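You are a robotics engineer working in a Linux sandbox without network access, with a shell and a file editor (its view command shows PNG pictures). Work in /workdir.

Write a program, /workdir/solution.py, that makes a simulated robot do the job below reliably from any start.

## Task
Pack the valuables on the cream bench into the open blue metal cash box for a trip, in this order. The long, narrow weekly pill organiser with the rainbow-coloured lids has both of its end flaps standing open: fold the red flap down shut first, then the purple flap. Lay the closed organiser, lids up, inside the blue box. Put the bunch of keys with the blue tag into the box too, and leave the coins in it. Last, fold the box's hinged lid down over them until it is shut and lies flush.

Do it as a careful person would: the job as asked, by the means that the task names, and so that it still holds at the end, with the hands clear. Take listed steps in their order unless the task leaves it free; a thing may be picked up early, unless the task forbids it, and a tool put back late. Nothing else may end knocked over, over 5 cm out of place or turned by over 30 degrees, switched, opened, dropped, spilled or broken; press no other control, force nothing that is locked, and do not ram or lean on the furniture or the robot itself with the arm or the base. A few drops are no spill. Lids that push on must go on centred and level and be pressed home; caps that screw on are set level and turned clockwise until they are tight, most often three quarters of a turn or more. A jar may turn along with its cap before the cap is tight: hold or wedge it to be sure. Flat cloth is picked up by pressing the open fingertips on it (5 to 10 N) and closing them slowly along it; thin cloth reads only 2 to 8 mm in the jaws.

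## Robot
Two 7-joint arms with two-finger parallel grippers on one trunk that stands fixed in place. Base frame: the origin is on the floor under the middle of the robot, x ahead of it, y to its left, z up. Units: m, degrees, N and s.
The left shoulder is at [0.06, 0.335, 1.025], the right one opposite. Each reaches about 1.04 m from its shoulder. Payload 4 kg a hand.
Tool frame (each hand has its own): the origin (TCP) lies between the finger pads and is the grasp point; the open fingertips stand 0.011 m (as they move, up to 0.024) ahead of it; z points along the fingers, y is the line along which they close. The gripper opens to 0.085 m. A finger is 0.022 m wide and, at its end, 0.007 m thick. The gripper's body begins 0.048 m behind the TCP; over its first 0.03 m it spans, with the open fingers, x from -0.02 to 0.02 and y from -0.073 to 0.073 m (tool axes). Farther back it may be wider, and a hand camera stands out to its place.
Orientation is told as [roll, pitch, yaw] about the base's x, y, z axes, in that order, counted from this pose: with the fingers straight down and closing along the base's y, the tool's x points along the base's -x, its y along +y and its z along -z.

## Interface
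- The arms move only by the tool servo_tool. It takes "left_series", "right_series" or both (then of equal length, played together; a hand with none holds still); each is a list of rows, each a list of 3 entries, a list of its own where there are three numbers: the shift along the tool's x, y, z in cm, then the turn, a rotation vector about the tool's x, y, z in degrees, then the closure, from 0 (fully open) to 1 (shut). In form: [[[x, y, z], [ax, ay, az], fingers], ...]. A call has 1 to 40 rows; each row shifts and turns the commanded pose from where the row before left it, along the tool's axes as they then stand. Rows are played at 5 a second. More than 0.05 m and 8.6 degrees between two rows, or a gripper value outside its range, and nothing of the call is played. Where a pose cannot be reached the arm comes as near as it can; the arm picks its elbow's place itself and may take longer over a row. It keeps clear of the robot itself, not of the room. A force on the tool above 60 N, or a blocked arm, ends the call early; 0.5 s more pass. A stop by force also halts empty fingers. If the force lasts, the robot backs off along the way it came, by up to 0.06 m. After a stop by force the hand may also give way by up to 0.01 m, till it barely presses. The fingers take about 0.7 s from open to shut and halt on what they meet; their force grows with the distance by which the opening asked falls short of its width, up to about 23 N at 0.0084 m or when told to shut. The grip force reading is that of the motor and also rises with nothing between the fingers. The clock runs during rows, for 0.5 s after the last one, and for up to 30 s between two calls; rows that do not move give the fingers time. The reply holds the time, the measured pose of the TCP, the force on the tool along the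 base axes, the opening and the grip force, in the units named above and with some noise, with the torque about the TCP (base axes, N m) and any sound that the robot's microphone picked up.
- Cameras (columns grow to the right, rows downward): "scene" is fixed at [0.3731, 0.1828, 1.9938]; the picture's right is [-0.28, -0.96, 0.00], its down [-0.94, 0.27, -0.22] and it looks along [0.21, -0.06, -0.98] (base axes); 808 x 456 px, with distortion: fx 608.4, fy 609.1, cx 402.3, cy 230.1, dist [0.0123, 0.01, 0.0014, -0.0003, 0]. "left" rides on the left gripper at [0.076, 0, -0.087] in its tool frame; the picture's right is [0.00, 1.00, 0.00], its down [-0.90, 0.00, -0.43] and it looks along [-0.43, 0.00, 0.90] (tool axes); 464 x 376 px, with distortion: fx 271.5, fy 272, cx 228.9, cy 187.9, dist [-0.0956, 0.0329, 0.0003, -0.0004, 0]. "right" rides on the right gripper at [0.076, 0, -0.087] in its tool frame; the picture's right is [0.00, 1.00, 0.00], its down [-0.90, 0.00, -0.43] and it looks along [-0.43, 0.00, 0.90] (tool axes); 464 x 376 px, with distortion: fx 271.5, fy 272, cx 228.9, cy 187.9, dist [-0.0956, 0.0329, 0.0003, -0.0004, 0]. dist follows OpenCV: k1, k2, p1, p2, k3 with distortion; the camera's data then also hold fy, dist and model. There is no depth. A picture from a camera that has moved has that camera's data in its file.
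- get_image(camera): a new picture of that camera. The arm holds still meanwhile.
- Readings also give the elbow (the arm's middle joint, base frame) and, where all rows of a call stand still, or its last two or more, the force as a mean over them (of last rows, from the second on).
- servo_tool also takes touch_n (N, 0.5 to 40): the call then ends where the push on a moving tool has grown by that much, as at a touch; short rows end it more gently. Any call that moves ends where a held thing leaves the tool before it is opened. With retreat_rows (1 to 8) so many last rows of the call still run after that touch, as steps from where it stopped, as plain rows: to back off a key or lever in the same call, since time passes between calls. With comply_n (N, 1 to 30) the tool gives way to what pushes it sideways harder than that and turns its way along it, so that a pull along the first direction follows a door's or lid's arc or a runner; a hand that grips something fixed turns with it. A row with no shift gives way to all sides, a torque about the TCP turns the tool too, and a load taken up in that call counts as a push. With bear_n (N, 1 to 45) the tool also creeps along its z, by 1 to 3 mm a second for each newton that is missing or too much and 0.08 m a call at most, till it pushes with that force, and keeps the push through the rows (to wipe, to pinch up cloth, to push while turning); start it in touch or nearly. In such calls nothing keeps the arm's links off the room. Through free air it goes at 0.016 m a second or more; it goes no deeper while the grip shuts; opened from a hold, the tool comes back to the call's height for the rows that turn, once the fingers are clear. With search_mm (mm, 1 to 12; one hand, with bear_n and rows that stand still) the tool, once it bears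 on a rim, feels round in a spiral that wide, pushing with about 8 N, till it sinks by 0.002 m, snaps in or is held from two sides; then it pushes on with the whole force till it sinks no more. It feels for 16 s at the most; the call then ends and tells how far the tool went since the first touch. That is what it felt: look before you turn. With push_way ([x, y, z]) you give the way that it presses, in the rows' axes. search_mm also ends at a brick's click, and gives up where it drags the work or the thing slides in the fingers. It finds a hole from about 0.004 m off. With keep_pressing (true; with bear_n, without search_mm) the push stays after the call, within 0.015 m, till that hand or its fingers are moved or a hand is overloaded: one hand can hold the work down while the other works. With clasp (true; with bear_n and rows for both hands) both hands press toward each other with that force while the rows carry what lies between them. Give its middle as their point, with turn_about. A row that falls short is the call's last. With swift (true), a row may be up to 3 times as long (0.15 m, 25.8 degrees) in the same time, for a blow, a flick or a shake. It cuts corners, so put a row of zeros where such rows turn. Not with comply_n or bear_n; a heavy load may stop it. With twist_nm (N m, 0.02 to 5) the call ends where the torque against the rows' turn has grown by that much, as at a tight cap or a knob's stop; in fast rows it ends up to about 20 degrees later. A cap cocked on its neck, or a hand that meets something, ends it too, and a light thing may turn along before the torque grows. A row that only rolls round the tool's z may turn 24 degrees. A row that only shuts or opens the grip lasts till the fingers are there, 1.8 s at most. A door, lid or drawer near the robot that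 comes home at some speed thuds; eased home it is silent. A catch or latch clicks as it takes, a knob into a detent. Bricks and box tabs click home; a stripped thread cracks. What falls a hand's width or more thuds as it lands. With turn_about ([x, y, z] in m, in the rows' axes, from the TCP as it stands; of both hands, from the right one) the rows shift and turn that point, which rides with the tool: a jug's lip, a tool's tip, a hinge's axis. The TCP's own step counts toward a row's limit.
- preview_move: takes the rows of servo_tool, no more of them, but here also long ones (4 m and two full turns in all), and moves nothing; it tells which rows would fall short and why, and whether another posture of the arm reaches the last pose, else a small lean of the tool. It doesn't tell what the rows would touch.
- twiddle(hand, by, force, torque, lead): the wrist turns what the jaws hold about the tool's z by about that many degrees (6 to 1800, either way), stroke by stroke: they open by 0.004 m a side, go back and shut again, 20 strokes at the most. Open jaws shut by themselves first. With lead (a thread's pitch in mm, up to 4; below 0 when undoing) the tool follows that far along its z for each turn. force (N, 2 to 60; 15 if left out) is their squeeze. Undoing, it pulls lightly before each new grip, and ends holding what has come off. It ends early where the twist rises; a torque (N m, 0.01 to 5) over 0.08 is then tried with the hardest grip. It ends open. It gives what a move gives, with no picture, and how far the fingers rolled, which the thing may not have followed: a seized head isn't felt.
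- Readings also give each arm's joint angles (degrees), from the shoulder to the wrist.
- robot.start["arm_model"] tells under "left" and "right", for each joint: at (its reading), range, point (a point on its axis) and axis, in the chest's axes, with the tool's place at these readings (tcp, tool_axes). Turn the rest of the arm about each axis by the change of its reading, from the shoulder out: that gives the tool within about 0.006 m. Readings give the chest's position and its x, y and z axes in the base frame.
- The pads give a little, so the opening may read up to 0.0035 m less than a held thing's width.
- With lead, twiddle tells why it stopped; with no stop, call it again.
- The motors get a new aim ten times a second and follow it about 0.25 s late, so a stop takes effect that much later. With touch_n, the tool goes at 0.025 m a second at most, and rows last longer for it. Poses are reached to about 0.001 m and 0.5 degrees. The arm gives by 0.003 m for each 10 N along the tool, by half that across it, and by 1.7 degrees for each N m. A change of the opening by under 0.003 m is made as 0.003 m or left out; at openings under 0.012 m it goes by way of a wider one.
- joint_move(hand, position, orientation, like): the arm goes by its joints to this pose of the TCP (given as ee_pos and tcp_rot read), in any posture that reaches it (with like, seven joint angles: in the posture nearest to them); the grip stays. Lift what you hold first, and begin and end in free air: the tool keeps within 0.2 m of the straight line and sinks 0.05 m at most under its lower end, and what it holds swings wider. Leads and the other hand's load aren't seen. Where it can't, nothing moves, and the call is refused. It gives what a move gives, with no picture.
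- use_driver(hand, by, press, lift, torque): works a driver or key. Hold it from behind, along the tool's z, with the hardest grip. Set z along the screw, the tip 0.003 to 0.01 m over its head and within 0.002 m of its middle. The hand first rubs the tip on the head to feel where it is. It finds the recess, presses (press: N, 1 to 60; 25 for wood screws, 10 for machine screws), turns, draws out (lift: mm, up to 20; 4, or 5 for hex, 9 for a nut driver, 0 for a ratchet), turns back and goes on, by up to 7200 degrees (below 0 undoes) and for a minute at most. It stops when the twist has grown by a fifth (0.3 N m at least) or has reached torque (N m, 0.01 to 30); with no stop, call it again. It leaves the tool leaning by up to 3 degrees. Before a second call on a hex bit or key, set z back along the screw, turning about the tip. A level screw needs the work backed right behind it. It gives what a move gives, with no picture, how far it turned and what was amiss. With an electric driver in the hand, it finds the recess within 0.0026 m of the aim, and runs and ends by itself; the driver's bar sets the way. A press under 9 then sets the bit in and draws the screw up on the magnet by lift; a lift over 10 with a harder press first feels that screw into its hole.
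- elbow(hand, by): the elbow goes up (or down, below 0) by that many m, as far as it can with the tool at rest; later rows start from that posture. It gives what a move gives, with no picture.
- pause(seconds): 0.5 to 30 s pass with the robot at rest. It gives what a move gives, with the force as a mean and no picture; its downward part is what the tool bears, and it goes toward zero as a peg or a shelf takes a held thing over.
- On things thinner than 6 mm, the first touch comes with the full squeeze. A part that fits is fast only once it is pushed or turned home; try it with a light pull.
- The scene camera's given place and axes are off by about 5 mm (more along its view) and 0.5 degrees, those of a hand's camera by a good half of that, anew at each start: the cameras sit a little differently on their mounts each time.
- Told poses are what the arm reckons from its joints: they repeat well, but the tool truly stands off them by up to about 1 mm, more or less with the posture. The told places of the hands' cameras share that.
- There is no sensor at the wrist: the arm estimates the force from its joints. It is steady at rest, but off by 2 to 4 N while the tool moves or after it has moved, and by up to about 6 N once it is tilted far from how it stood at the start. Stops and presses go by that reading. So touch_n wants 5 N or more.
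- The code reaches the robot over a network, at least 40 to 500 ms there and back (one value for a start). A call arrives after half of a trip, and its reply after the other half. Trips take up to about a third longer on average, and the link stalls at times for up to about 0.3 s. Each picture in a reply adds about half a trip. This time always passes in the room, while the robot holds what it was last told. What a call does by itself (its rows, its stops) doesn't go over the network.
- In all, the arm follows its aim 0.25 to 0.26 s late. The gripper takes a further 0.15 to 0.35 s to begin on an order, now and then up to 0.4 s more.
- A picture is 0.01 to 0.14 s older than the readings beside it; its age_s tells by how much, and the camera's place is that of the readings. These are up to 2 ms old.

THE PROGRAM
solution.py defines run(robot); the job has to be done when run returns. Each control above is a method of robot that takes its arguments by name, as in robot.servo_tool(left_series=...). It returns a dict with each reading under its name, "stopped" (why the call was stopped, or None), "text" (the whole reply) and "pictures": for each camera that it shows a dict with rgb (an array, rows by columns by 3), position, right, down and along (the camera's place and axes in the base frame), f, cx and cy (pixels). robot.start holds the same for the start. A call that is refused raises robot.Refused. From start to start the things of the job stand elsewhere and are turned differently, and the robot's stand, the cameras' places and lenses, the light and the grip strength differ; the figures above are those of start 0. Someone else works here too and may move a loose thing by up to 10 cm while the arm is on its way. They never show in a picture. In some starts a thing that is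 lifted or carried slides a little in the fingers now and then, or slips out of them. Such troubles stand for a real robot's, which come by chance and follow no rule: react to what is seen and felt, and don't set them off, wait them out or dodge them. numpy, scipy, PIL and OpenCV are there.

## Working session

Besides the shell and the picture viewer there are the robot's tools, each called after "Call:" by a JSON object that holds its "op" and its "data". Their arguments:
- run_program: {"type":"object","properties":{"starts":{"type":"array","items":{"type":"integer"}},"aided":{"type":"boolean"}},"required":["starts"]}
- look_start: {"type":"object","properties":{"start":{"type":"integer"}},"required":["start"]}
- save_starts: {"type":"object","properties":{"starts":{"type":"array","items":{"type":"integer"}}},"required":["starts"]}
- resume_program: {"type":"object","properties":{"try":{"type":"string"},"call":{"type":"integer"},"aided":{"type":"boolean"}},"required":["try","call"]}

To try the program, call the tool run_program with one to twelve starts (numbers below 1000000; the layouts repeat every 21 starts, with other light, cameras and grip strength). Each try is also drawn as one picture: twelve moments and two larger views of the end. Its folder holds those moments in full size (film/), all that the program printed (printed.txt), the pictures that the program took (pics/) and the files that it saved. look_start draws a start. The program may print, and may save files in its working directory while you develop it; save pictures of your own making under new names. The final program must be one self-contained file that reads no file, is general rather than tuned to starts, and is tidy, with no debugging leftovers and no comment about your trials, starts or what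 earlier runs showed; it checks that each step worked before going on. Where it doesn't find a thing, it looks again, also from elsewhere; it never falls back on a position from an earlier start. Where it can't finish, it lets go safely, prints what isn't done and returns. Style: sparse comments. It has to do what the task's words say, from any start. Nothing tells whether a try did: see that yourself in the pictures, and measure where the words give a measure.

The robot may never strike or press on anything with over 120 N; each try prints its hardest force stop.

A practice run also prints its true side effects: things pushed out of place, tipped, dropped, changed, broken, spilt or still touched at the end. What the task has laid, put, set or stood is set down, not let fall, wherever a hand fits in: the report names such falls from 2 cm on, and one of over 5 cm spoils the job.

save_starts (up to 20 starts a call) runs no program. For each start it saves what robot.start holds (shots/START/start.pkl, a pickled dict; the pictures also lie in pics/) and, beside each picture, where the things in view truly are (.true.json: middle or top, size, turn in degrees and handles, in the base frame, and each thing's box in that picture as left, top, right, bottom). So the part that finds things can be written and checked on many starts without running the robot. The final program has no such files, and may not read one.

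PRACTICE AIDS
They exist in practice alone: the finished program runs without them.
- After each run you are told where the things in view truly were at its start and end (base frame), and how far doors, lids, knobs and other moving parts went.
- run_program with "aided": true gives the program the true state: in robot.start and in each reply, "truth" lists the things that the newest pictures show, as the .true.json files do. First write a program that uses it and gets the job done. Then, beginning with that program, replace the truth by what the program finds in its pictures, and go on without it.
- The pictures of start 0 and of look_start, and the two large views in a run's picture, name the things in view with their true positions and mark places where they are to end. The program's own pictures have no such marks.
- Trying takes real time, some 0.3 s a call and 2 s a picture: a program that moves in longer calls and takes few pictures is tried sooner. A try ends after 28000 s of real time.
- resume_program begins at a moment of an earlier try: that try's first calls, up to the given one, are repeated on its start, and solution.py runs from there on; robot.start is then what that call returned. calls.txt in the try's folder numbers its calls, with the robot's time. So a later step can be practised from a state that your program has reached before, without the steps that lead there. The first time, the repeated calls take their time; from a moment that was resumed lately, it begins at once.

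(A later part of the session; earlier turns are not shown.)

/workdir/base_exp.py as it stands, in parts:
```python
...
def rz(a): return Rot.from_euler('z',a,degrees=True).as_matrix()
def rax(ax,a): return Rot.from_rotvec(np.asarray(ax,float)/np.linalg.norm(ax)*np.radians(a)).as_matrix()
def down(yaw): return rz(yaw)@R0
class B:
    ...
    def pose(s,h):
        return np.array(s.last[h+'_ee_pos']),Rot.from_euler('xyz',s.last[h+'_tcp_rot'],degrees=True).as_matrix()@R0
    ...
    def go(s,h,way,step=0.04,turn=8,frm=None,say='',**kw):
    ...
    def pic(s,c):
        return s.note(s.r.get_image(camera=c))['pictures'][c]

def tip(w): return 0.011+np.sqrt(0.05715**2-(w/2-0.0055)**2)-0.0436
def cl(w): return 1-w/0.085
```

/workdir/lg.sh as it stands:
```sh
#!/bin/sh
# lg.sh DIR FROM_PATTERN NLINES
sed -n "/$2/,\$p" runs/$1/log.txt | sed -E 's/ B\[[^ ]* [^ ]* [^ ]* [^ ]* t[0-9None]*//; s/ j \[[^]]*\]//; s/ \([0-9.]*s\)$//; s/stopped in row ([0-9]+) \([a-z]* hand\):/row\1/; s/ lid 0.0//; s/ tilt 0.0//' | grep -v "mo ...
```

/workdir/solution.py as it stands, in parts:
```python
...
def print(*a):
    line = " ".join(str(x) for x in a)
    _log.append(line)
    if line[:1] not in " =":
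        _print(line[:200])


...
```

Call:
{"op": "run_program", "data": {"starts": [0,1,2,3], "aided": true}}

```text
start 0: the program ran to its end; ended at 295 s after 129 calls; force stops 0; side effects: none; picture: runs/016_start0/film.png
truly, at the start (base frame, m): monday lid of the pill box middle [0.666, 0.511, 0.858], turned to 110.0 degrees (shut 0.0, open 110.0); sunday lid of the pill box middle [0.794, 0.387, 0.858], turned to 110.0 degrees (shut 0.0, open 110.0); weekly pill box middle [0.711, 0.43, 0.821], turned -44.0 degrees; cash box top [0.659, -0.256, 0.814], turned -91.0 degrees; bunch of keys middle [0.651, -0.506, 0.813], turned -156.0 degrees; cash box lid middle [0.789, -0.259, 0.944], turned to 105.0 degrees (shut 0.0, open 105.0)
truly, at the end (base frame, m): monday lid of the pill box middle [0.639, -0.168, 0.84], turned to -0.0 degrees (shut 0.0, open 110.0); sunday lid of the pill box middle [0.635, -0.346, 0.84], turned to -0.0 degrees (shut 0.0, open 110.0); weekly pill box middle [0.641, -0.257, 0.827], turned -91.0 degrees; cash box top [0.659, -0.256, 0.814], turned -91.0 degrees; bunch of keys middle [0.694, -0.258, 0.818], turned 72.0 degrees; cash box lid middle [0.657, -0.256, 0.886], turned to -0.0 degrees (shut 0.0, open 105.0); saturday lid of the pill box middle [0.635, -0.317, 0.84], turned to -0.0 degrees (shut 0.0, open 110.0); friday lid of the pill box middle [0.636, -0.287, 0.84], turned to -0.0 degrees (shut 0.0, open 110.0); thursday lid of the pill box middle [0.637, -0.257, 0.84], turned to -0.0 degrees (shut 0.0, open 110.0)
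truly, parts that move: monday lid of the pill box turns from 0 (shut) to 110 (open) degrees: 110 at the start, -0 to 110 on the way, -0 at the end; sunday lid of the pill box turns from 0 (shut) to 110 (open) degrees: 110 at the start, -0 to 110 on the way, -0 at the end; cash box lid turns from 0 (shut) to 105 (open) degrees: 105 at the start, -0 to 105 on the way, -0 at the end; tuesday lid of the pill box turns from 0 (shut) to 110 (open) degrees: -0 at the start, -0 to -0 on the way, -0 at the end; wednesday lid of the pill box turns from 0 (shut) to 110 (open) degrees: -0 at the start, -0 to -0 on the way, -0 at the end; scale needle turns from 0 (shut) to 360 (open) degrees: 0 at the start, 0 to 0 on the way, 0 at the end; dial scale pan slides from 0 (shut) to 13 (open) mm: 0 at the start, 0 to 0 on the way, 0 at the end; thursday lid of the pill box turns from 0 (shut) to 110 (open) degrees: -0 at the start, -0 to -0 on the way, -0 at the end
While putting the keys into the box: the fingers did not close on it.
While putting the keys into the box: the fingers did not close on it.
The box is packed and shut.

start 1: the program ran to its end; ended at 188 s after 85 calls; force stops 0; side effects: none; picture: runs/016_start1/film.png
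truly, at the start (base frame, m): monday lid of the pill box middle [0.71, 0.348, 0.858], turned to 110.0 degrees (shut 0.0, open 110.0); sunday lid of the pill box middle [0.536, 0.308, 0.858], turned to 110.0 degrees (shut 0.0, open 110.0); weekly pill box middle [0.617, 0.354, 0.821], turned -167.0 degrees; cash box top [0.606, -0.145, 0.814], turned 99.0 degrees; bunch of keys middle [0.565, -0.437, 0.813], turned -50.0 degrees; cash box lid middle [0.478, -0.166, 0.944], turned to 105.0 degrees (shut 0.0, open 105.0); coin middle [0.586, -0.118, 0.815], turned 9.0 degrees; coin middle [0.591, -0.148, 0.815], turned 9.0 degrees; cash box middle [0.606, -0.145, 0.836], turned 99.0 degrees; coin middle [0.616, -0.113, 0.815], turned 9.0 degrees; coin middle [0.596, -0.177, 0.815], turned 9.0 degrees; coin middle [0.621, -0.143, 0.815], turned 9.0 degrees; coin middle [0.626, -0.172, 0.815], turned 9.0 degrees
truly, at the end (base frame, m): monday lid of the pill box middle [0.609, -0.051, 0.84], turned to -0.0 degrees (shut 0.0, open 110.0); sunday lid of the pill box middle [0.638, -0.227, 0.84], turned to -0.0 degrees (shut 0.0, open 110.0); weekly pill box middle [0.627, -0.138, 0.827], turned -81.0 degrees; cash box top [0.606, -0.145, 0.814], turned 99.0 degrees; cash box lid middle [0.608, -0.145, 0.886], turned to -0.0 degrees (shut 0.0, open 105.0)
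truly, parts that move: monday lid of the pill box turns from 0 (shut) to 110 (open) degrees: 110 at the start, -0 to 110 on the way, -0 at the end; sunday lid of the pill box turns from 0 (shut) to 110 (open) degrees: 110 at the start, -0 to 110 on the way, -0 at the end; cash box lid turns from 0 (shut) to 105 (open) degrees: 105 at the start, -0 to 105 on the way, -0 at the end; saturday lid of the pill box turns from 0 (shut) to 110 (open) degrees: -0 at the start, -0 to -0 on the way, -0 at the end; friday lid of the pill box turns from 0 (shut) to 110 (open) degrees: -0 at the start, -0 to -0 on the way, -0 at the end; thursday lid of the pill box turns from 0 (shut) to 110 (open) degrees: -0 at the start, -0 to -0 on the way, -0 at the end; wednesday lid of the pill box turns from 0 (shut) to 110 (open) degrees: -0 at the start, -0 to -0 on the way, -0 at the end; tuesday lid of the pill box turns from 0 (shut) to 110 (open) degrees: -0 at the start, -0 to -0 on the way, -0 at the end
The box is packed and shut.

start 2: the program ran to its end; ended at 228 s after 108 calls; force stops 0; side effects: none; picture: runs/016_start2/film.png
truly, at the start (base frame, m): monday lid of the pill box middle [0.729, 0.432, 0.858], turned to 110.0 degrees (shut 0.0, open 110.0); sunday lid of the pill box middle [0.58, 0.529, 0.858], turned to 110.0 degrees (shut 0.0, open 110.0); weekly pill box middle [0.669, 0.503, 0.821], turned 147.0 degrees; cash box top [0.641, 0.023, 0.814], turned 8.0 degrees; bunch of keys middle [0.669, -0.273, 0.813], turned 155.0 degrees; cash box lid middle [0.623, 0.152, 0.944], turned to 105.0 degrees (shut 0.0, open 105.0); coin middle [0.609, 0.033, 0.815], turned -82.0 degrees; coin middle [0.613, 0.004, 0.815], turned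 -82.0 degrees; cash box middle [0.641, 0.023, 0.836], turned 8.0 degrees; coin middle [0.639, 0.038, 0.815], turned -82.0 degrees; coin middle [0.643, 0.008, 0.815], turned -82.0 degrees; coin middle [0.669, 0.042, 0.815], turned -82.0 degrees; coin middle [0.673, 0.012, 0.815], turned -82.0 degrees; pestle middle [0.82, 0.01, 0.89], turned -90.0 degrees
truly, at the end (base frame, m): monday lid of the pill box middle [0.734, 0.015, 0.84], turned to -0.0 degrees (shut 0.0, open 110.0); sunday lid of the pill box middle [0.557, -0.007, 0.84], turned to -0.0 degrees (shut 0.0, open 110.0); weekly pill box middle [0.646, 0.0, 0.827], turned -173.0 degrees; cash box top [0.641, 0.023, 0.814], turned 8.0 degrees; cash box lid middle [0.641, 0.021, 0.886], turned to -0.0 degrees (shut 0.0, open 105.0)
truly, parts that move: monday lid of the pill box turns from 0 (shut) to 110 (open) degrees: 110 at the start, -0 to 110 on the way, -0 at the end; sunday lid of the pill box turns from 0 (shut) to 110 (open) degrees: 110 at the start, -0 to 110 on the way, -0 at the end; cash box lid turns from 0 (shut) to 105 (open) degrees: 105 at the start, -0 to 105 on the way, -0 at the end; saturday lid of the pill box turns from 0 (shut) to 110 (open) degrees: -0 at the start, -0 to -0 on the way, -0 at the end; friday lid of the pill box turns from 0 (shut) to 110 (open) degrees: -0 at the start, -0 to -0 on the way, -0 at the end; thursday lid of the pill box turns from 0 (shut) to 110 (open) degrees: -0 at the start, -0 to -0 on the way, -0 at the end; wednesday lid of the pill box turns from 0 (shut) to 110 (open) degrees: -0 at the start, -0 to -0 on the way, -0 at the end; tuesday lid of the pill box turns from 0 (shut) to 110 (open) degrees: -0 at the start, -0 to -0 on the way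, -0 at the end
While putting the keys into the box: the fingers did not close on it.
The box is packed and shut.

start 3: the program ran to its end; ended at 297 s after 117 calls; force stops 0; side effects: none; picture: runs/016_start3/film.png
truly, at the start (base frame, m): monday lid of the pill box middle [0.81, 0.467, 0.858], turned to 110.0 degrees (shut 0.0, open 110.0); sunday lid of the pill box middle [0.67, 0.357, 0.858], turned to 110.0 degrees (shut 0.0, open 110.0); weekly pill box middle [0.723, 0.433, 0.821], turned -142.0 degrees; cash box top [0.717, -0.05, 0.814], turned -89.0 degrees; bunch of keys middle [0.714, -0.382, 0.813], turned -84.0 degrees; cash box lid middle [0.847, -0.047, 0.944], turned to 105.0 degrees (shut 0.0, open 105.0)
truly, at the end (base frame, m): monday lid of the pill box middle [0.795, 0.14, 0.834], turned to -0.0 degrees (shut 0.0, open 110.0); sunday lid of the pill box middle [0.625, 0.193, 0.834], turned to -0.0 degrees (shut 0.0, open 110.0); weekly pill box middle [0.709, 0.162, 0.821], turned 163.0 degrees; cash box top [0.717, -0.05, 0.814], turned -89.0 degrees; bunch of keys middle [0.714, -0.382, 0.813], turned -84.0 degrees; cash box lid middle [0.847, -0.047, 0.944], turned to 105.0 degrees (shut 0.0, open 105.0)
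truly, parts that move: monday lid of the pill box turns from 0 (shut) to 110 (open) degrees: 110 at the start, -0 to 110 on the way, -0 at the end; sunday lid of the pill box turns from 0 (shut) to 110 (open) degrees: 110 at the start, -0 to 110 on the way, -0 at the end; cash box lid turns from 0 (shut) to 105 (open) degrees: 105 at the start, 105 to 105 on the way, 105 at the end; saturday lid of the pill box turns from 0 (shut) to 110 (open) degrees: -0 at the start, -0 to -0 on the way, -0 at the end; thursday lid of the pill box turns from 0 (shut) to 110 (open) degrees: -0 at the start, -0 to -0 on the way, -0 at the end; wednesday lid of the pill box turns from 0 (shut) to 110 (open) degrees: -0 at the start, -0 to -0 on the way, -0 at the end; friday lid of the pill box turns from 0 (shut) to 110 (open) degrees: -0 at the start, -0 to -0 on the way, -0 at the end; tuesday lid of the pill box turns from 0 (shut) to 110 (open) degrees: -0 at the start, -0 to -0 on the way, -0 at the end
While laying the organiser in the box: the left hand did not arrive (stopped in row 19 (left hand): the held thing left the tool; the commanded pose is now the measured one).
While laying the organiser in the box: the left hand did not arrive (stopped in row 11 (left hand): the held thing left the tool; the commanded pose is now the measured one).
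While laying the organiser in the box: the left hand did not arrive (stopped in row 3 (left hand): the held thing left the tool; the commanded pose is now the measured one).
While laying the organiser in the box: no hand has room for the next move.
Not done: laying the organiser in the box; putting the keys into the box; shutting the box.
```

```bash
cd /workdir; ./lg.sh 016_start3 "pack_organiser" 75 190
```

```text
== pack_organiser
    choose: left [0.7, -0.046, 0.847] yaw 91 lean [-0.0, 20.0] d0.718 bend 52-81 wind 246/119
  [43] t93 l n8 tn- [0.696, 0.416, 0.916] F [-1.0, -0.5, 1.0] w 0.07  
  [44] get_image left  O[0.722, 0.434, 0.821] -141.0 t0 K[0.714, -0.382, 0.813] -84.0 t0 cas105.0
    fit_organiser: q0.91 [0.723, 0.432, 0.81] yaw -141.5 ERR [1.5, -2.0] -0.5
  [45] t98 l n17 tn8 [0.718, 0.433, 0.841] F [-1.0, 0.0, 0.8] w 0.07  
  [46] t100 l n1 tn- [0.718, 0.433, 0.841] F [-0.8, -0.3, 1.8] w 0.048  
  [47] t102 l n3 tn- [0.717, 0.432, 0.866] F [-0.6, -0.5, -1.5] w 0.048  
  [48] t106 l n31 tn- [0.709, 0.176, 0.969] F [-1.2, 1.0, 0.9] w 0.0216 row19 the held thing left the tool thud
While laying the organiser in the box: the left hand did not arrive (row19 the held thing left the tool; the commanded pose is now the measured one).
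== let_go
  [49] t110 l n13 tn- [0.718, 0.432, 0.866] F [-1.1, -1.4, 1.2] w 0.0  
  [50] t113 l n10 tn5 [0.718, 0.432, 0.837] F [-0.6, 0.2, 2.4] w 0.0 row10 TOUCH 
  [51] t115 l n1 tn- [0.718, 0.432, 0.837] F [-0.6, 0.5, 2.1] w 0.0704  
  [52] t117 l n6 tn- [0.696, 0.415, 0.916] F [-0.1, 0.0, -0.9] w 0.0704  
  [53] t121 l n15 tn- [0.329, 0.45, 1.1] F [0.1, 0.6, -0.5] w 0.0704  
  [55] get_image scene  O[0.719, 0.238, 0.821] 164.0 t0 K[0.714, -0.382, 0.813] -84.0 t0 cas105.0
    find_box: q0.97 lid 105.0 [0.72, -0.049, 0.81] yaw -88.0 ERR [3.1, 0.6] 1.0
    fit_organiser: q1.00 [0.72, 0.245, 0.81] yaw 164.4 ERR [1.0, 6.7] 0.4
    fit_organiser: q0.56 [0.724, 0.26, 0.81] yaw 160.0 ERR [5.5, 22.0] -4.0
    fit_organiser: q1.00 [0.72, 0.245, 0.81] yaw 164.4 ERR [1.0, 6.7] 0.4
    choose: right [0.622, -0.129, 1.122] yaw -120 lean [-21.0, -21.0] d0.589 bend 59-59 wind 213/213
  [57] t132 r n16 tn- [0.62, -0.128, 1.125] F [1.7, -3.2, -1.5] w 0.0852  
  [58] get_image right  O[0.719, 0.238, 0.821] 164.0 t0 K[0.714, -0.382, 0.813] -84.0 t0 cas105.0
    fit_organiser: q1.00 [0.72, 0.245, 0.81] yaw 164.4 ERR [1.0, 6.7] 0.4
    fit_organiser: q0.56 [0.724, 0.26, 0.81] yaw 160.0 ERR [5.5, 22.0] -4.0
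    fit_organiser: q1.00 [0.72, 0.245, 0.81] yaw 164.4 ERR [1.0, 6.7] 0.4
  [59] t139 r n16 tn- [0.33, -0.449, 1.101] F [2.3, 0.4, 2.3] w 0.0852  
    choose: left [0.686, 0.215, 1.004] yaw -150 lean [-11.0, -11.0] d0.658 bend 83-83 wind 242/242
  [61] t144 l n16 tn- [0.686, 0.215, 1.004] F [-1.7, 0.8, 0.4] w 0.0852  
  [62] get_image left  O[0.719, 0.238, 0.821] 164.0 t0 K[0.714, -0.382, 0.813] -84.0 t0 cas105.0
    fit_organiser: q1.00 [0.719, 0.237, 0.81] yaw 163.5 ERR [0.5, -0.7] -0.5
    fit_organiser: q0.41 [0.725, 0.257, 0.81] yaw 165.3 ERR [6.2, 19.2] 1.3
    fit_organiser: q1.00 [0.719, 0.237, 0.81] yaw 163.5 ERR [0.5, -0.7] -0.5
    flap_angle: 0
    flap_angle: 0
    survey: box q0.98 lid 104.6 [0.721, -0.05, 0.81] yaw -89.0 ERR [4.1, 0.5] 0.0 scene_error [ 5.9 -1.2  0. ]
== pack_organiser
    choose: left [0.701, -0.046, 0.847] yaw 91 lean [-0.0, 20.0] d0.719 bend 40-82 wind 193/119
  [64] t150 l n10 tn- [0.69, 0.25, 0.916] F [-0.9, -0.2, 1.2] w 0.0704  
  [65] get_image left  O[0.719, 0.238, 0.821] 164.0 t0 K[0.714, -0.382, 0.813] -84.0 t0 cas105.0
    fit_organiser: q0.96 [0.72, 0.237, 0.81] yaw 163.5 ERR [1.0, -0.5] -0.5
  [66] t156 l n17 tn8 [0.716, 0.242, 0.84] F [-0.8, 0.1, 2.2] w 0.0704  
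  [67] t158 l n1 tn- [0.717, 0.242, 0.841] F [-0.8, -0.1, 2.4] w 0.048  
  [68] t159 l n3 tn- [0.718, 0.242, 0.866] F [0.6, -0.1, -1.1] w 0.048  
  [69] t162 l n22 tn- [0.712, 0.151, 0.97] F [-1.2, 0.4, 0.4] w 0.0336 row11 the held thing left the tool thud
While laying the organiser in the box: the left hand did not arrive (row11 the held thing left the tool; the commanded pose is now the measured one).
== let_go
  [70] t164 l n6 tn- [0.717, 0.242, 0.866] F [-0.2, -0.5, 0.9] w 0.0  
  [71] t167 l n10 tn5 [0.717, 0.242, 0.838] F [0.5, -0.5, 2.8] w 0.0 row10 TOUCH 
  [72] t169 l n1 tn- [0.717, 0.242, 0.838] F [-0.5, -0.7, 1.4] w 0.07  
  [73] t171 l n6 tn- [0.69, 0.25, 0.916] F [0.1, 0.5, 1.2] w 0.07  
  [74] t176 l n17 tn- [0.329, 0.45, 1.1] F [0.1, 0.2, 0.4] w 0.07  
  [75] get_image scene  O[0.708, 0.166, 0.821] 162.0 t0 K[0.714, -0.382, 0.813] -84.0 t0 cas105.0
    find_box: q0.97 lid 105.0 [0.721, -0.051, 0.81] yaw -88.1 ERR [3.8, -0.7] 0.9
    fit_organiser: q0.99 [0.71, 0.17, 0.81] yaw 162.8 ERR [2.2, 3.7] 0.8
    fit_organiser: q0.86 [0.711, 0.171, 0.81] yaw 165.0 ERR [3.2, 5.1] 3.0
    fit_organiser: q0.99 [0.71, 0.17, 0.81] yaw 162.8 ERR [2.2, 3.7] 0.8
    choose: left [0.593, -0.051, 1.123] yaw 180 lean [-30.0, 0.0] d0.653 bend 79-79 wind 240/240
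  [77] t184 l n20 tn- [0.594, -0.051, 1.122] F [-1.1, 0.4, 1.3] w 0.0848  
  [78] get_image left  O[0.708, 0.166, 0.821] 162.0 t0 K[0.714, -0.382, 0.813] -84.0 t0 cas105.0
    fit_organiser: q0.99 [0.71, 0.17, 0.81] yaw 162.8 ERR [2.2, 3.7] 0.8
    fit_organiser: q0.86 [0.711, 0.171, 0.81] yaw 165.0 ERR [3.2, 5.1] 3.0
    fit_organiser: q0.99 [0.71, 0.17, 0.81] yaw 162.8 ERR [2.2, 3.7] 0.8
    choose: left [0.676, 0.14, 1.004] yaw -150 lean [-11.0, -11.0] d0.674 bend 87-87 wind 246/246
  [80] t190 l n9 tn- [0.676, 0.14, 1.004] F [-1.3, 0.6, 0.6] w 0.0848  
  [81] get_image left  O[0.708, 0.166, 0.821] 162.0 t0 K[0.714, -0.382, 0.813] -84.0 t0 cas105.0
    fit_organiser: q1.00 [0.708, 0.164, 0.81] yaw 162.1 ERR [0.3, -1.6] 0.1
    fit_organiser: q0.42 [0.715, 0.187, 0.81] yaw 166.7 ERR [6.9, 21.1] 4.7
    fit_organiser: q1.00 [0.708, 0.164, 0.81] yaw 162.1 ERR [0.3, -1.6] 0.1
    flap_angle: 0
    flap_angle: 0
    survey: box q0.98 lid 103.8 [0.72, -0.051, 0.81] yaw -88.8 ERR [2.6, -1.5] 0.2 scene_error [7.8 3.4 0. ]
== pack_organiser
    choose: left [0.7, -0.048, 0.847] yaw 91 lean [-0.0, 20.0] d0.718 bend 40-81 wind 201/119
```

```bash
cd /workdir; grep -B12 -A1 "did not close" runs/016_start0/log.txt runs/016_start2/log.txt -h | sed -E 's/ B\[.*//; s/ j \[[^]]*\]//; s/ O\[[^K]*//' | grep -v mount | cut -c1-170
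```

```text
    choose: right [0.601, -0.525, 0.954] yaw -150 lean [-11.0, -11.0] d0.589 bend 65-65 wind 224/224 (0.1s)
  [55] t120 r n12 tn- [0.602, -0.524, 0.956] F [1.6, 0.3, -0.7] w 0.0853  
  [56] get_image right K[0.651, -0.506, 0.813] -156.0 t0
    find_keys: q0.75 lid 0.0 [0.651, -0.508, 0.81] yaw -156.0 tilt 0.0 ERR [-0.5, -1.5] -0.0 (3.1s)
    choose: right [0.651, -0.508, 0.826] yaw -66 lean [-0.0, -0.0] d0.643 bend 67-76 wind 296/294 (0.1s)
  [58] t128 r n14 tn- [0.652, -0.507, 0.902] F [2.0, 0.8, 1.1] w 0.0853  
  [59] get_image right K[0.651, -0.506, 0.813] -156.0 t0
    find_keys: q0.85 lid 0.0 [0.655, -0.504, 0.81] yaw -154.0 tilt 0.0 ERR [3.5, 1.5] 2.0 (2.6s)
  [60] t135 r n16 tn8 [0.655, -0.503, 0.827] F [0.5, -0.3, 1.6] w 0.0853  
  [61] t137 r n1 tn- [0.656, -0.506, 0.834] F [0.1, 0.0, 7.9] w 0.0  
While putting the keys into the box: the fingers did not close on it.
== let_go
--
    choose: right [0.646, -0.605, 0.954] yaw -150 lean [-11.0, -11.0] d0.662 bend 77-77 wind 231/231 (0.1s)
  [75] t168 r n14 tn- [0.647, -0.604, 0.956] F [1.0, 0.5, -0.2] w 0.0848  
  [76] get_image right K[0.697, -0.584, 0.813] -156.0 t0
    find_keys: q0.80 lid 0.0 [0.697, -0.585, 0.81] yaw -156.0 tilt 0.0 ERR [-0.5, -1.5] -0.0 (2.6s)
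    choose: right [0.697, -0.585, 0.826] yaw -66 lean [-0.0, -0.0] d0.709 bend 79-89 wind 308/306 (0.1s)
  [78] t175 r n14 tn- [0.698, -0.584, 0.903] F [1.2, -0.2, 1.2] w 0.0853  
  [79] get_image right K[0.697, -0.584, 0.813] -156.0 t0
    find_keys: q0.85 lid 0.0 [0.7, -0.582, 0.81] yaw -154.0 tilt 0.0 ERR [2.5, 1.5] 2.0 (2.5s)
  [80] t182 r n16 tn8 [0.7, -0.582, 0.827] F [1.3, 0.8, 1.6] w 0.0848  
  [81] t184 r n1 tn- [0.702, -0.584, 0.841] F [-2.2, -2.0, 18.6] w 0.0065  
While putting the keys into the box: the fingers did not close on it.
== let_go
--
    choose: right [0.638, -0.311, 0.954] yaw -120 lean [-11.0, -11.0] d0.570 bend 58-58 wind 228/228 (0.1s)
  [52] t109 r n14 tn- [0.638, -0.311, 0.956] F [-1.5, -2.7, 2.2] w 0.0853  
  [53] get_image right K[0.669, -0.273, 0.813] 155.0 t0
    find_keys: q0.71 lid 0.0 [0.67, -0.273, 0.81] yaw 156.0 tilt 0.0 ERR [1.0, 0.0] 1.0 (3.3s)
    choose: right [0.67, -0.273, 0.826] yaw -114 lean [-0.0, -0.0] d0.641 bend 66-76 wind 225/223 (0.1s)
  [55] t114 r n4 tn- [0.67, -0.273, 0.903] F [-0.6, -1.2, 0.4] w 0.0853  
  [56] get_image right K[0.669, -0.273, 0.813] 155.0 t0
    find_keys: q0.78 lid 0.0 [0.67, -0.272, 0.81] yaw 156.0 tilt 0.0 ERR [1.0, 1.0] 1.0 (2.6s)
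  [57] t121 r n16 tn8 [0.671, -0.271, 0.828] F [-2.1, -2.5, 1.5] w 0.0853  
  [58] t123 r n1 tn- [0.671, -0.27, 0.834] F [-2.0, 0.0, 9.0] w 0.0  
While putting the keys into the box: the fingers did not close on it.
== let_go
```

```bash
cd /workdir; grep -A30 "did not close" runs/016_start2/log.txt -h | grep get_image | sed -E 's/ B\[.*//; s/ j \[[^]]*\]//; s/ O\[[^K]*//' | cut -c1-170|head -3;  grep -A22 "\[81\]" runs/016_start0/log.txt -h | grep get_image | sed -E 's/ B\[.*//; s/ j \[[^]]*\]//; s/ O\[[^K]*//' | cut -c1-170|head -3; grep -A2 -B3 "w 0.070[0-9] \|w 0.069" runs/016_start[012]/log.txt -h | grep " r n" | sed -E 's/ j \[[^]]*\]//' | cut -c1-120 | head -24; ./lg.sh 016_start3 "\[81\]" 50 190 | grep -v fit_org
```

```text
  [62] get_image scene K[0.6, -0.309, 0.813] 152.0 t0
  [65] get_image left K[0.6, -0.309, 0.813] 152.0 t0
  [68] get_image left K[0.6, -0.309, 0.813] 152.0 t0
  [85] get_image scene K[0.684, -0.591, 0.813] -157.0 t0
  [88] get_image right K[0.684, -0.591, 0.813] -157.0 t0
  [91] get_image right K[0.684, -0.591, 0.813] -157.0 t0
  [100] t231 r n16 tn8 [0.685, -0.59, 0.827] F [-1.0, 0.7, 0.2] w 0.0853  
  [101] t233 r n1 tn- [0.685, -0.59, 0.828] F [-1.1, 0.8, 0.3] w 0.0699  
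  [102] t235 r n3 tn- [0.686, -0.59, 0.851] F [1.6, -0.3, -1.3] w 0.0699  
  [104] t245 r n40 tn- [0.694, -0.257, 0.926] F [2.3, -0.1, 0.8] w 0.0699  
  [105] t246 r n1 tn- [0.694, -0.257, 0.903] F [1.5, 1.1, -0.5] w 0.0699  
  [107] t251 r n21 tn5 [0.694, -0.258, 0.833] F [1.5, 0.7, 1.1] w 0.0699 stopped in row 20 (right hand): TOUCH 
  [108] t253 r n1 tn- [0.694, -0.258, 0.833] F [1.5, -0.2, 0.1] w 0.0853  
  [109] t254 r n5 tn- [0.693, -0.258, 0.904] F [-1.0, 1.8, 0.3] w 0.0853  
  [56] t133 r n16 tn8 [0.568, -0.434, 0.827] F [2.3, 1.0, 1.3] w 0.0853  
  [57] t135 r n1 tn- [0.568, -0.434, 0.827] F [2.0, 1.2, 1.5] w 0.0701  
  [58] t136 r n3 tn- [0.568, -0.434, 0.853] F [0.4, 1.3, -0.6] w 0.0701  
  [60] t142 r n19 tn- [0.557, -0.112, 0.904] F [2.8, 0.0, 1.1] w 0.0701  
  [62] t147 r n21 tn5 [0.559, -0.113, 0.834] F [2.2, 0.9, -0.5] w 0.0701 stopped in row 21 (right hand): TOUCH 
  [63] t148 r n1 tn- [0.558, -0.113, 0.834] F [2.3, 0.4, -1.3] w 0.0853  
  [64] t150 r n5 tn- [0.555, -0.112, 0.904] F [0.8, 1.7, -1.1] w 0.0853  
  [77] t167 r n16 tn8 [0.602, -0.308, 0.826] F [1.7, -0.3, 1.0] w 0.0853  
  [78] t168 r n1 tn- [0.602, -0.308, 0.826] F [1.9, -0.2, 1.1] w 0.0701  
  [79] t170 r n3 tn- [0.602, -0.308, 0.852] F [-0.7, -1.4, -1.5] w 0.0701  
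  [81] t177 r n26 tn- [0.596, 0.058, 0.903] F [-0.1, -1.4, 1.1] w 0.0701  
  [83] t182 r n21 tn5 [0.596, 0.058, 0.832] F [-0.5, -0.8, 0.9] w 0.0701 stopped in row 21 (right hand): TOUCH 
  [84] t183 r n1 tn- [0.596, 0.058, 0.832] F [-0.5, -0.8, 0.2] w 0.0849  
  [85] t185 r n5 tn- [0.596, 0.057, 0.903] F [-1.9, -2.0, 0.6] w 0.0849  
  [81] get_image left  O[0.708, 0.166, 0.821] 162.0 t0 K[0.714, -0.382, 0.813] -84.0 t0 cas105.0
    flap_angle: 0
    flap_angle: 0
    survey: box q0.98 lid 103.8 [0.72, -0.051, 0.81] yaw -88.8 ERR [2.6, -1.5] 0.2 scene_error [7.8 3.4 0. ]
== pack_organiser
    choose: left [0.7, -0.048, 0.847] yaw 91 lean [-0.0, 20.0] d0.718 bend 40-81 wind 201/119
  [83] t196 l n10 tn- [0.679, 0.178, 0.916] F [-1.2, 0.3, 0.9] w 0.07  
  [84] get_image left  O[0.708, 0.166, 0.821] 162.0 t0 K[0.714, -0.382, 0.813] -84.0 t0 cas105.0
  [85] t201 l n17 tn8 [0.706, 0.17, 0.841] F [-1.5, 0.6, 1.8] w 0.07  
  [86] t203 l n1 tn- [0.706, 0.17, 0.841] F [-1.9, -0.5, 2.4] w 0.048  
  [87] t205 l n3 tn- [0.706, 0.169, 0.866] F [-0.5, -0.3, 0.3] w 0.0368 row3 the held thing left the tool 
While laying the organiser in the box: the left hand did not arrive (row3 the held thing left the tool; the commanded pose is now the measured one).
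== let_go
  [88] t206 l n2 tn- [0.706, 0.17, 0.866] F [-0.3, -0.4, 0.6] w 0.0  
  [89] t208 l n10 tn5 [0.707, 0.17, 0.863] F [-1.4, -0.2, 2.5] w 0.0 row3 TOUCH 
  [90] t210 l n1 tn- [0.707, 0.17, 0.863] F [-1.3, -0.6, 2.6] w 0.07  
  [91] t212 l n4 tn- [0.68, 0.178, 0.917] F [-0.2, -0.6, 1.0] w 0.07  
  [92] t216 l n18 tn- [0.328, 0.449, 1.1] F [0.6, -1.5, 0.6] w 0.07  
  [94] get_image scene  O[0.71, 0.164, 0.821] 163.0 t0 K[0.714, -0.382, 0.813] -84.0 t0 cas105.0
    find_box: q0.97 lid 105.0 [0.719, -0.055, 0.81] yaw -88.1 ERR [2.0, -5.3] 0.9
    choose: right [0.621, -0.135, 1.122] yaw -120 lean [-21.0, -21.0] d0.588 bend 59-59 wind 214/214
  [96] t230 r n16 tn- [0.62, -0.135, 1.124] F [3.6, -1.4, -0.2] w 0.0852  
  [97] get_image right  O[0.71, 0.164, 0.821] 163.0 t0 K[0.714, -0.382, 0.813] -84.0 t0 cas105.0
    choose: right [0.648, 0.103, 0.986] yaw -120 lean [-21.0, -21.0] d0.625 bend 48-48 wind 188/188
  [99] t236 r n11 tn- [0.65, 0.103, 0.988] F [1.1, -4.2, -0.3] w 0.0852  
  [100] get_image right  O[0.71, 0.164, 0.821] 163.0 t0 K[0.714, -0.382, 0.813] -84.0 t0 cas105.0
    flap_angle: 0
    flap_angle: 0
    survey: box q0.98 lid 104.7 [0.721, -0.05, 0.81] yaw -89.0 ERR [4.4, 0.4] 0.0 scene_error [ 5.6 -1.4  0. ]
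== pack_organiser
  [101] t245 r n23 tn- [0.33, -0.449, 1.101] F [0.5, 0.3, 0.1] w 0.0852  
    choose: left [0.701, -0.046, 0.847] yaw -89 lean [-0.0, 20.0] d0.719 bend 41-82 wind 21/299
  [103] t252 l n26 tn- [0.682, 0.178, 0.916] F [-1.9, -0.1, 1.1] w 0.07  
  [104] get_image left  O[0.71, 0.164, 0.821] 163.0 t0 K[0.714, -0.382, 0.813] -84.0 t0 cas105.0
  [105] t257 l n17 tn8 [0.71, 0.167, 0.84] F [-0.6, -0.3, 2.4] w 0.07  
  [106] t259 l n1 tn- [0.71, 0.166, 0.841] F [-0.2, -0.9, 1.5] w 0.048  
```

View /workdir/runs/016_start3/film.png

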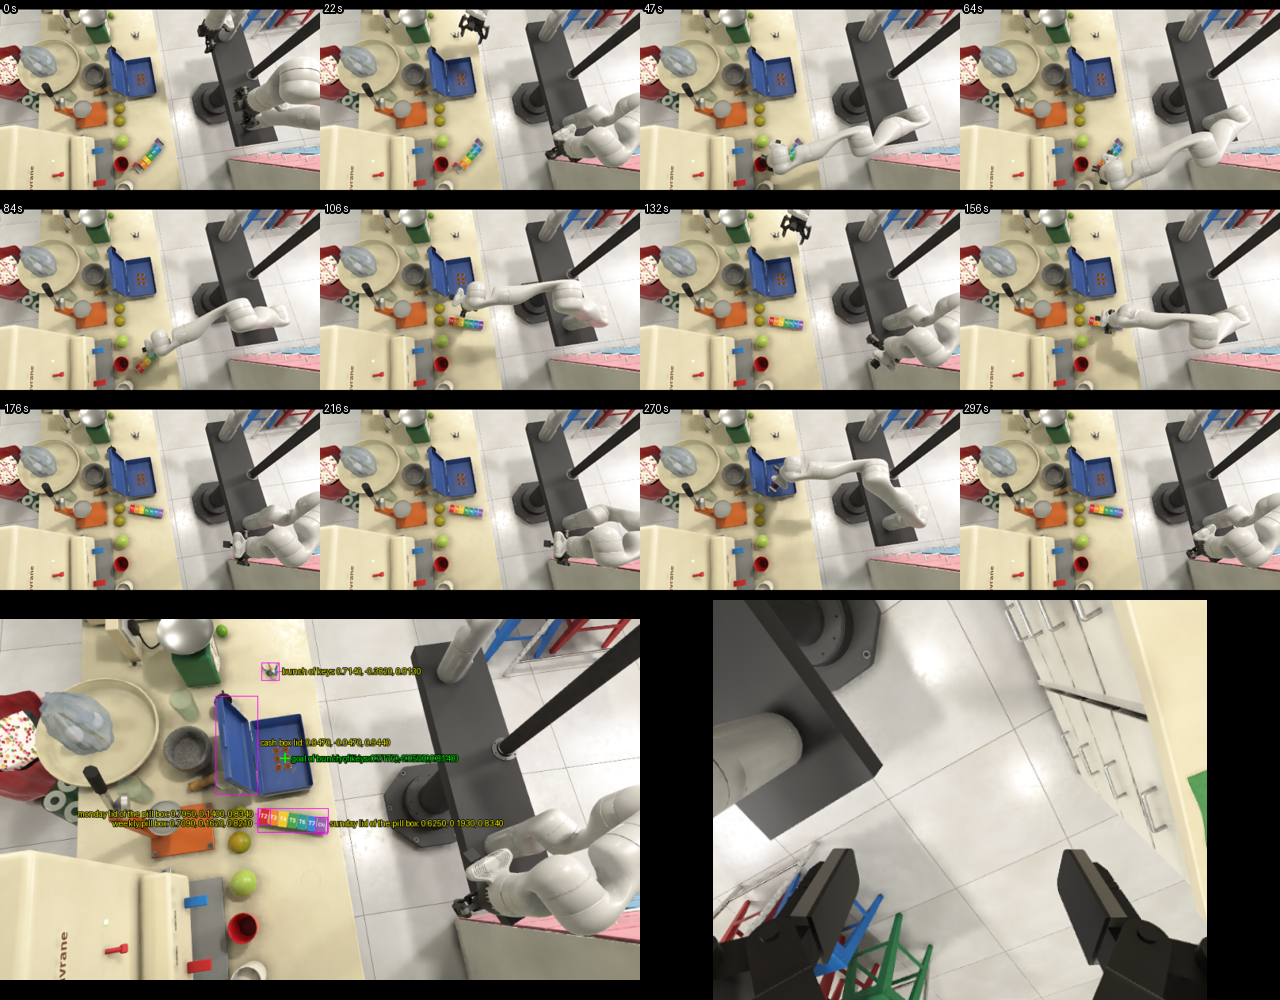

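```bash
cd /workdir; ./lg.sh 016_start3 "\[106\]" 22 210; grep -n -B3 -A3 "keys\b" runs/013_start0/log.txt >/dev/null; grep -h "tn8\|w 0.0[0-9]* .*left the tool\|n1 tn- .* w 0.0[0-4]\|get_image scene" runs/013_start1/log.txt | sed -E 's/ B\[.*//; s/ j \[[^]]*\]//; s/ O\[[^K]*//' | cut -c1-130 | sed -n 5,22p
```

```text
  [106] t259 l n1 tn- [0.71, 0.166, 0.841] F [-0.2, -0.9, 1.5] w 0.048  
  [107] t260 l n3 tn- [0.71, 0.167, 0.866] F [-0.4, -0.3, -0.4] w 0.048  
  [108] t270 l n40 tn- [0.696, -0.013, 0.97] F [-1.3, -0.3, -0.6] w 0.0476  
  [109] t272 l n9 tn- [0.702, -0.045, 0.915] F [-0.2, -1.3, 1.1] w 0.0476  
  [110] get_image scene  O[0.701, -0.046, 0.897] 91.0 t10 K[0.714, -0.382, 0.813] -84.0 t0 cas105.0
    box_has_moved: False
  [111] get_image left  O[0.701, -0.046, 0.897] 91.0 t10 K[0.714, -0.382, 0.813] -84.0 t0 cas105.0
    fit_organiser: q0.96 [0.703, -0.048, 0.888] yaw 91.2 tilt 10.0 ERR [2.0, -2.4] 0.2
While laying the organiser in the box: no hand has room for the next move.
== let_go
  [112] t283 l n40 tn- [0.71, 0.146, 0.971] F [-0.2, -0.7, -0.2] w 0.0464  
  [113] t286 l n9 tn- [0.71, 0.167, 0.867] F [-0.4, 0.3, 0.2] w 0.0464  
  [114] t288 l n10 tn5 [0.71, 0.167, 0.844] F [-0.6, -0.2, 1.3] w 0.0464 row8 TOUCH 
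  [115] t290 l n1 tn- [0.71, 0.168, 0.845] F [-0.3, -0.4, 1.5] w 0.07  
  [116] t292 l n6 tn- [0.683, 0.175, 0.916] F [0.7, -0.9, 1.4] w 0.07  
  [117] t297 l n20 tn- [0.33, 0.45, 1.101] F [0.6, 0.2, -0.1] w 0.07  
Not done: laying the organiser in the box; putting the keys into the box; shutting the box.
  [46] get_image scene K[0.565, -0.437, 0.813] -50.0 t0
  [53] t139 r n16 tn8 [0.56, -0.429, 0.834] F [2.7, 1.7, 0.3] w 0.0573  
  [58] get_image scene K[0.572, -0.43, 0.813] -72.0 t0
  [66] get_image scene K[0.572, -0.43, 0.813] -72.0 t0
  [73] t185 r n16 tn8 [0.571, -0.418, 0.834] F [-0.6, -0.5, 0.6] w 0.0573  
  [78] get_image scene K[0.583, -0.424, 0.813] -95.0 t0
  [86] get_image scene K[0.583, -0.424, 0.813] -95.0 t0
  [93] t232 r n17 tn8 [0.586, -0.412, 0.834] F [2.5, 1.0, 0.0] w 0.0573  
  [98] get_image scene K[0.583, -0.34, 0.813] -83.0 t0
  [106] get_image scene K[0.583, -0.34, 0.813] -83.0 t0
  [113] t276 r n16 tn8 [0.582, -0.329, 0.835] F [1.0, 1.5, 1.3] w 0.0573  
  [118] get_image scene K[0.593, -0.337, 0.813] -111.0 t0
  [126] get_image scene K[0.593, -0.337, 0.813] -111.0 t0
  [133] t324 r n16 tn8 [0.599, -0.325, 0.835] F [0.9, -0.3, 1.5] w 0.0573  
  [138] get_image scene K[0.604, -0.341, 0.813] -133.0 t0
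  [146] get_image scene K[0.604, -0.341, 0.813] -133.0 t0
  [153] t370 r n16 tn8 [0.611, -0.334, 0.835] F [1.9, -0.3, 1.6] w 0.0573  
  [159] get_image scene K[0.612, -0.346, 0.813] -154.0 t0
```

```bash
cd /workdir
grep -n "" runs/016_start3/calls.txt | sed -n 39,44p; cp base_exp.py solution.py; cat >> solution.py <<'EOF'
def run(robot):
    b=B(robot); T=b.truth; H='left'
    def st():
        b.pic(H); k=T['weekly pill box']
        return np.array(k['centre']),k['yaw'],k['tilt'],k['foot_top_z']
    b.go(H,[([0.62,0.40,1.0],down(120),0)])
    home=np.array([0.66,0.40,0.81])
    for h,lean in ((0.001,0),(0.001,0),(0.007,0),(0.001,20),(0.001,0),(0.007,0),(0.001,20)):
        k,ky,kt,_=st(); k[2]=0.81
        if kt>3: print('tilted',kt); break
        yaw=ky%360 if 60<ky%360<240 else (ky+180)%360
        R=down(yaw)@rax([0,1,0],lean)
        if R[0,2]<0: R=down(yaw)@rax([0,1,0],-lean)
        g=k+rz(ky)@[0,-0.004,0]+[0,0,h+tip(0.048)*np.cos(np.radians(lean))+0.011*np.sin(np.radians(lean))]
        b.go(H,[(g-0.08*R[:,2],R,cl(0.07))]); b.go(H,[(g,R)],step=0.015); b.go(H,[(g,R,1.0)])
        k1,y1,_,_=st(); p1=b.pose(H)[0]; out=f'## h{h} lean{lean} w{b.last[H+"_gripper_width"]} F{b.last[H+"_grasp_force"]}:'
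        u=g+np.append((home-k)[:2],0)
        for i,q in enumerate([g+[0,0,0.04]]+[u+[0,d,0.04] for d in (0.05,-0.05)*4]):
            rep=b.go(H,[(q,R)],step=0.01)
            k2,y2,t2,f=st(); d=((k2-k1)-(b.pose(H)[0]-p1))@rz(ky)*1000
            out+=f' [{rep["time"]:.0f} w{rep[H+"_gripper_width"]*1000:.1f}'+(f' {np.round(d).astype(int).tolist()} y{y2-y1:.0f} t{t2}]' if np.abs(d).max()>1.5 or t2>0 else ']')
            if rep['stopped']: out+=' OUT'; break
        print(out)
        if not rep['stopped']:
            b.go(H,[(u+[0,0,0.03],R)]); b.go(H,[(u-[0,0,0.01],R)],step=0.004,touch_n=5)
        b.go(H,[(b.cmd[H][0],R,cl(0.08))]); b.go(H,[(b.cmd[H][0]+[0,0,0.1],R)])
EOF
```

```text
39:39 86.0 s servo_tool
40:40 87.3 s servo_tool
41:41 89.0 s servo_tool
42:42 89.5 s preview_move
43:43 93.0 s servo_tool
44:44 93.3 s get_image
```

Call:
{"op": "resume_program", "data": {"try": "016_start3", "call": 41, "aided": true}}

```text
start 3: the program ran to its end; ended at 401 s after 190 calls; force stops 0; side effects: none; picture: runs/017_start3/film.png
truly, at the start (base frame, m): monday lid of the pill box middle [0.81, 0.467, 0.858], turned to 110.0 degrees (shut 0.0, open 110.0); sunday lid of the pill box middle [0.67, 0.357, 0.858], turned to 110.0 degrees (shut 0.0, open 110.0); weekly pill box middle [0.723, 0.433, 0.821], turned -142.0 degrees; cash box top [0.717, -0.05, 0.814], turned -89.0 degrees; bunch of keys middle [0.714, -0.382, 0.813], turned -84.0 degrees; cash box lid middle [0.847, -0.047, 0.944], turned to 105.0 degrees (shut 0.0, open 105.0)
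truly, at the end (base frame, m): monday lid of the pill box middle [0.726, 0.461, 0.834], turned to -0.0 degrees (shut 0.0, open 110.0); weekly pill box middle [0.66, 0.401, 0.821], turned -141.0 degrees; cash box top [0.717, -0.05, 0.814], turned -89.0 degrees; bunch of keys middle [0.714, -0.382, 0.813], turned -84.0 degrees; cash box lid middle [0.847, -0.047, 0.944], turned to 105.0 degrees (shut 0.0, open 105.0); thursday lid of the pill box middle [0.657, 0.404, 0.834], turned to -0.0 degrees (shut 0.0, open 110.0); wednesday lid of the pill box middle [0.68, 0.423, 0.834], turned to -0.0 degrees (shut 0.0, open 110.0); friday lid of the pill box middle [0.634, 0.386, 0.834], turned to -0.0 degrees (shut 0.0, open 110.0); tuesday lid of the pill box middle [0.703, 0.442, 0.834], turned to -0.0 degrees (shut 0.0, open 110.0); saturday lid of the pill box middle [0.611, 0.367, 0.834], turned to -0.0 degrees (shut 0.0, open 110.0); plastic cup middle [0.875, 0.45, 0.858], turned -90.0 degrees; guava middle [0.875, 0.33, 0.845], turned -90.0 degrees; milk jug middle [0.875, 0.58, 0.865], turned -90.0 degrees; cool water lever middle [0.952, 0.37, 1.031], turned to 0.0 degrees (shut 0.0, open 35.0); orange half middle [0.88, 0.205, 0.827], turned -90.0 degrees; hot water lever middle [0.952, 0.51, 1.031], turned to 0.0 degrees (shut 0.0, open 35.0)
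truly, parts that move: monday lid of the pill box turns from 0 (shut) to 110 (open) degrees: 110 at the start, -0 to 110 on the way, -0 at the end; sunday lid of the pill box turns from 0 (shut) to 110 (open) degrees: 110 at the start, -0 to 110 on the way, -0 at the end; cash box lid turns from 0 (shut) to 105 (open) degrees: 105 at the start, 105 to 105 on the way, 105 at the end; saturday lid of the pill box turns from 0 (shut) to 110 (open) degrees: -0 at the start, -0 to -0 on the way, -0 at the end; thursday lid of the pill box turns from 0 (shut) to 110 (open) degrees: -0 at the start, -0 to -0 on the way, -0 at the end; wednesday lid of the pill box turns from 0 (shut) to 110 (open) degrees: -0 at the start, -0 to -0 on the way, -0 at the end; friday lid of the pill box turns from 0 (shut) to 110 (open) degrees: -0 at the start, -0 to -0 on the way, -0 at the end; tuesday lid of the pill box turns from 0 (shut) to 110 (open) degrees: -0 at the start, -0 to -0 on the way, -0 at the end
## h0.001 lean0 w0.048 F43.0: [102 w47.6] [105 w47.6 [0, -1, 2] y0 t4] [109 w47.6 [0, -1, 2] y0 t4] [112 w47.6 [1, 0, 1] y0 t4] [116 w47.2 [-1, -1, 3] y0 t7] [119 w47.2 [0, -1, 2] y0 t7] [123 w47.2 [0, -1, 2] y0 t10] [126 w47.2 [-1, -1, 2] y0 t10] [130 w46.8 [0, -2, 1] y0 t13]
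 l e [ 0.7 -0.6 13.3] F [-0.5, -0.1, -0.1] w 0.0468 37.3 stopped in row 10 (left hand): the force on the tool changed by as much as was asked; the  
## h0.001 lean0 w0.0476 F43.3: [146 w47.6] [149 w47.6] [153 w47.6] [156 w47.6] [160 w47.6] [163 w47.6] [166 w47.6] [170 w47.6] [174 w47.6]
 l e [-1.1 -0.3 10.3] F [-0.1, 0.3, 2.1] w 0.0476 43.3 stopped in row 10 (left hand): the force on the tool changed by as much as was asked; the  
## h0.007 lean0 w0.0476 F43.8: [190 w47.6] [193 w47.6] [196 w47.6] [200 w47.6] [203 w47.6] [206 w47.6] [210 w47.6] [213 w47.6] [217 w47.6]
 l e [ 0.4  0.3 10.3] F [-1.2, 0.3, 3.2] w 0.0476 43.9 stopped in row 11 (left hand): the force on the tool changed by as much as was asked; the  
## h0.001 lean20 w0.048 F43.5: [234 w48.0] [236 w48.0] [240 w48.0] [244 w48.0] [247 w47.6 [1, 0, 1] y0 t3] [251 w47.6 [0, -1, 0] y0 t2] [255 w47.6 [0, 1, 0] y0 t2] [258 w47.6 [0, 0, 1] y0 t3] [262 w47.6 [0, 0, 0] y0 t3]
 l e [ 0.4 -0.5 10.5] F [-1.1, 0.6, 1.0] w 0.0476 41.1 stopped in row 10 (left hand): the force on the tool changed by as much as was asked; the  
## h0.001 lean0 w0.048 F43.9: [278 w47.6] [281 w47.6] [284 w47.6] [288 w47.6] [291 w47.6] [295 w47.6] [298 w47.6] [302 w47.6] [305 w47.6]
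 l e [-0.7 -0.3 11.7] F [-0.9, 0.6, 0.4] w 0.0476 43.6 stopped in row 10 (left hand): the force on the tool changed by as much as was asked; the  
## h0.007 lean0 w0.048 F43.2: [322 w48.0] [325 w48.0] [328 w48.0] [332 w48.0] [335 w48.0] [339 w48.0] [342 w48.0] [346 w48.0] [349 w48.0]
 l e [ 1.2  0.5 10.7] F [-0.6, 0.4, 1.5] w 0.048 42.4 stopped in row 11 (left hand): the force on the tool changed by as much as was asked; the  
## h0.001 lean20 w0.0476 F43.7: [366 w47.6] [368 w47.6] [372 w47.6] [375 w47.6] [379 w47.6] [382 w47.6] [386 w47.6] [389 w47.6] [393 w47.6 [-1, -1, 0] y0 t1]
 l e [-0.4 -0.7 10.5] F [-1.3, -0.2, 2.4] w 0.0476 43.7 stopped in row 11 (left hand): the force on the tool changed by as much as was asked; the
```

```bash
cd /workdir; cp base_exp.py solution.py; cat >> solution.py <<'EOF'
def run(robot):
    b=B(robot); T=b.truth; H='left'
    def st():
        b.pic(H); k=T['weekly pill box']
        return np.array(k['centre']),k['yaw'],k['tilt'],k['foot_top_z']
    b.go(H,[([0.62,0.40,1.0],down(120),0)])
    home=np.array([0.69,0.36,0.81])
    for h,lean in ((0.007,20),(0.001,20),(0.007,0),(0.001,0))*4:
        b.pic('scene'); k,ky,kt,_=st(); k[2]=0.81
        if kt>3: print('tilted',kt); break
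        yaw=ky%360 if 60<ky%360<240 else (ky+180)%360
        R=down(yaw)@rax([0,1,0],lean)
        if R[0,2]<0: R=down(yaw)@rax([0,1,0],-lean)
        g=k+rz(ky)@[0,-0.004,0]+[0,0,h+tip(0.048)*np.cos(np.radians(lean))+0.011*np.sin(np.radians(lean))]
        b.go(H,[(g-0.08*R[:,2],R,cl(0.07))]); b.go(H,[(g,R)],step=0.015); b.go(H,[(g,R,1.0)])
        k1,y1,_,_=st(); p1=b.pose(H)[0]; out=f'## h{h} lean{lean} t{b.last["time"]:.0f}:'
        u=g+np.append((home-k)[:2],0); Q=rz(190-yaw)@R
        for i,way in enumerate([[(g+[0,0,0.025],R)],[(g+[0,0,0.08],R),(u+[0,0.06,0.08],rz(30)@Q),(u+[0,-0.1,0.08],rz(-30)@Q),(u+[0,0,0.08],Q)],[(u+[0,0.06,0.08],rz(30)@Q),(u+[0,-0.1,0.08],rz(-30)@Q),(u+[0,0,0.08],Q)]]):
            rep=b.go(H,way,step=0.04 if i else 0.01)
            k2,y2,t2,f=st()
            out+=f' [{rep["time"]:.0f} w{rep[H+"_gripper_width"]*1000:.1f} t{t2}]'
            if rep['stopped']: out+=' OUT '+rep['stopped'][:18]; break
        print(out)
        if not rep['stopped']:
            b.go(H,[(u+[0,0,0.004],Q)],step=0.015)
        b.go(H,[(b.cmd[H][0],b.cmd[H][1],cl(0.08))]); b.go(H,[(b.cmd[H][0]+[-0.02,0,0.1],down(190))])
EOF
```

```text
(no output)
```

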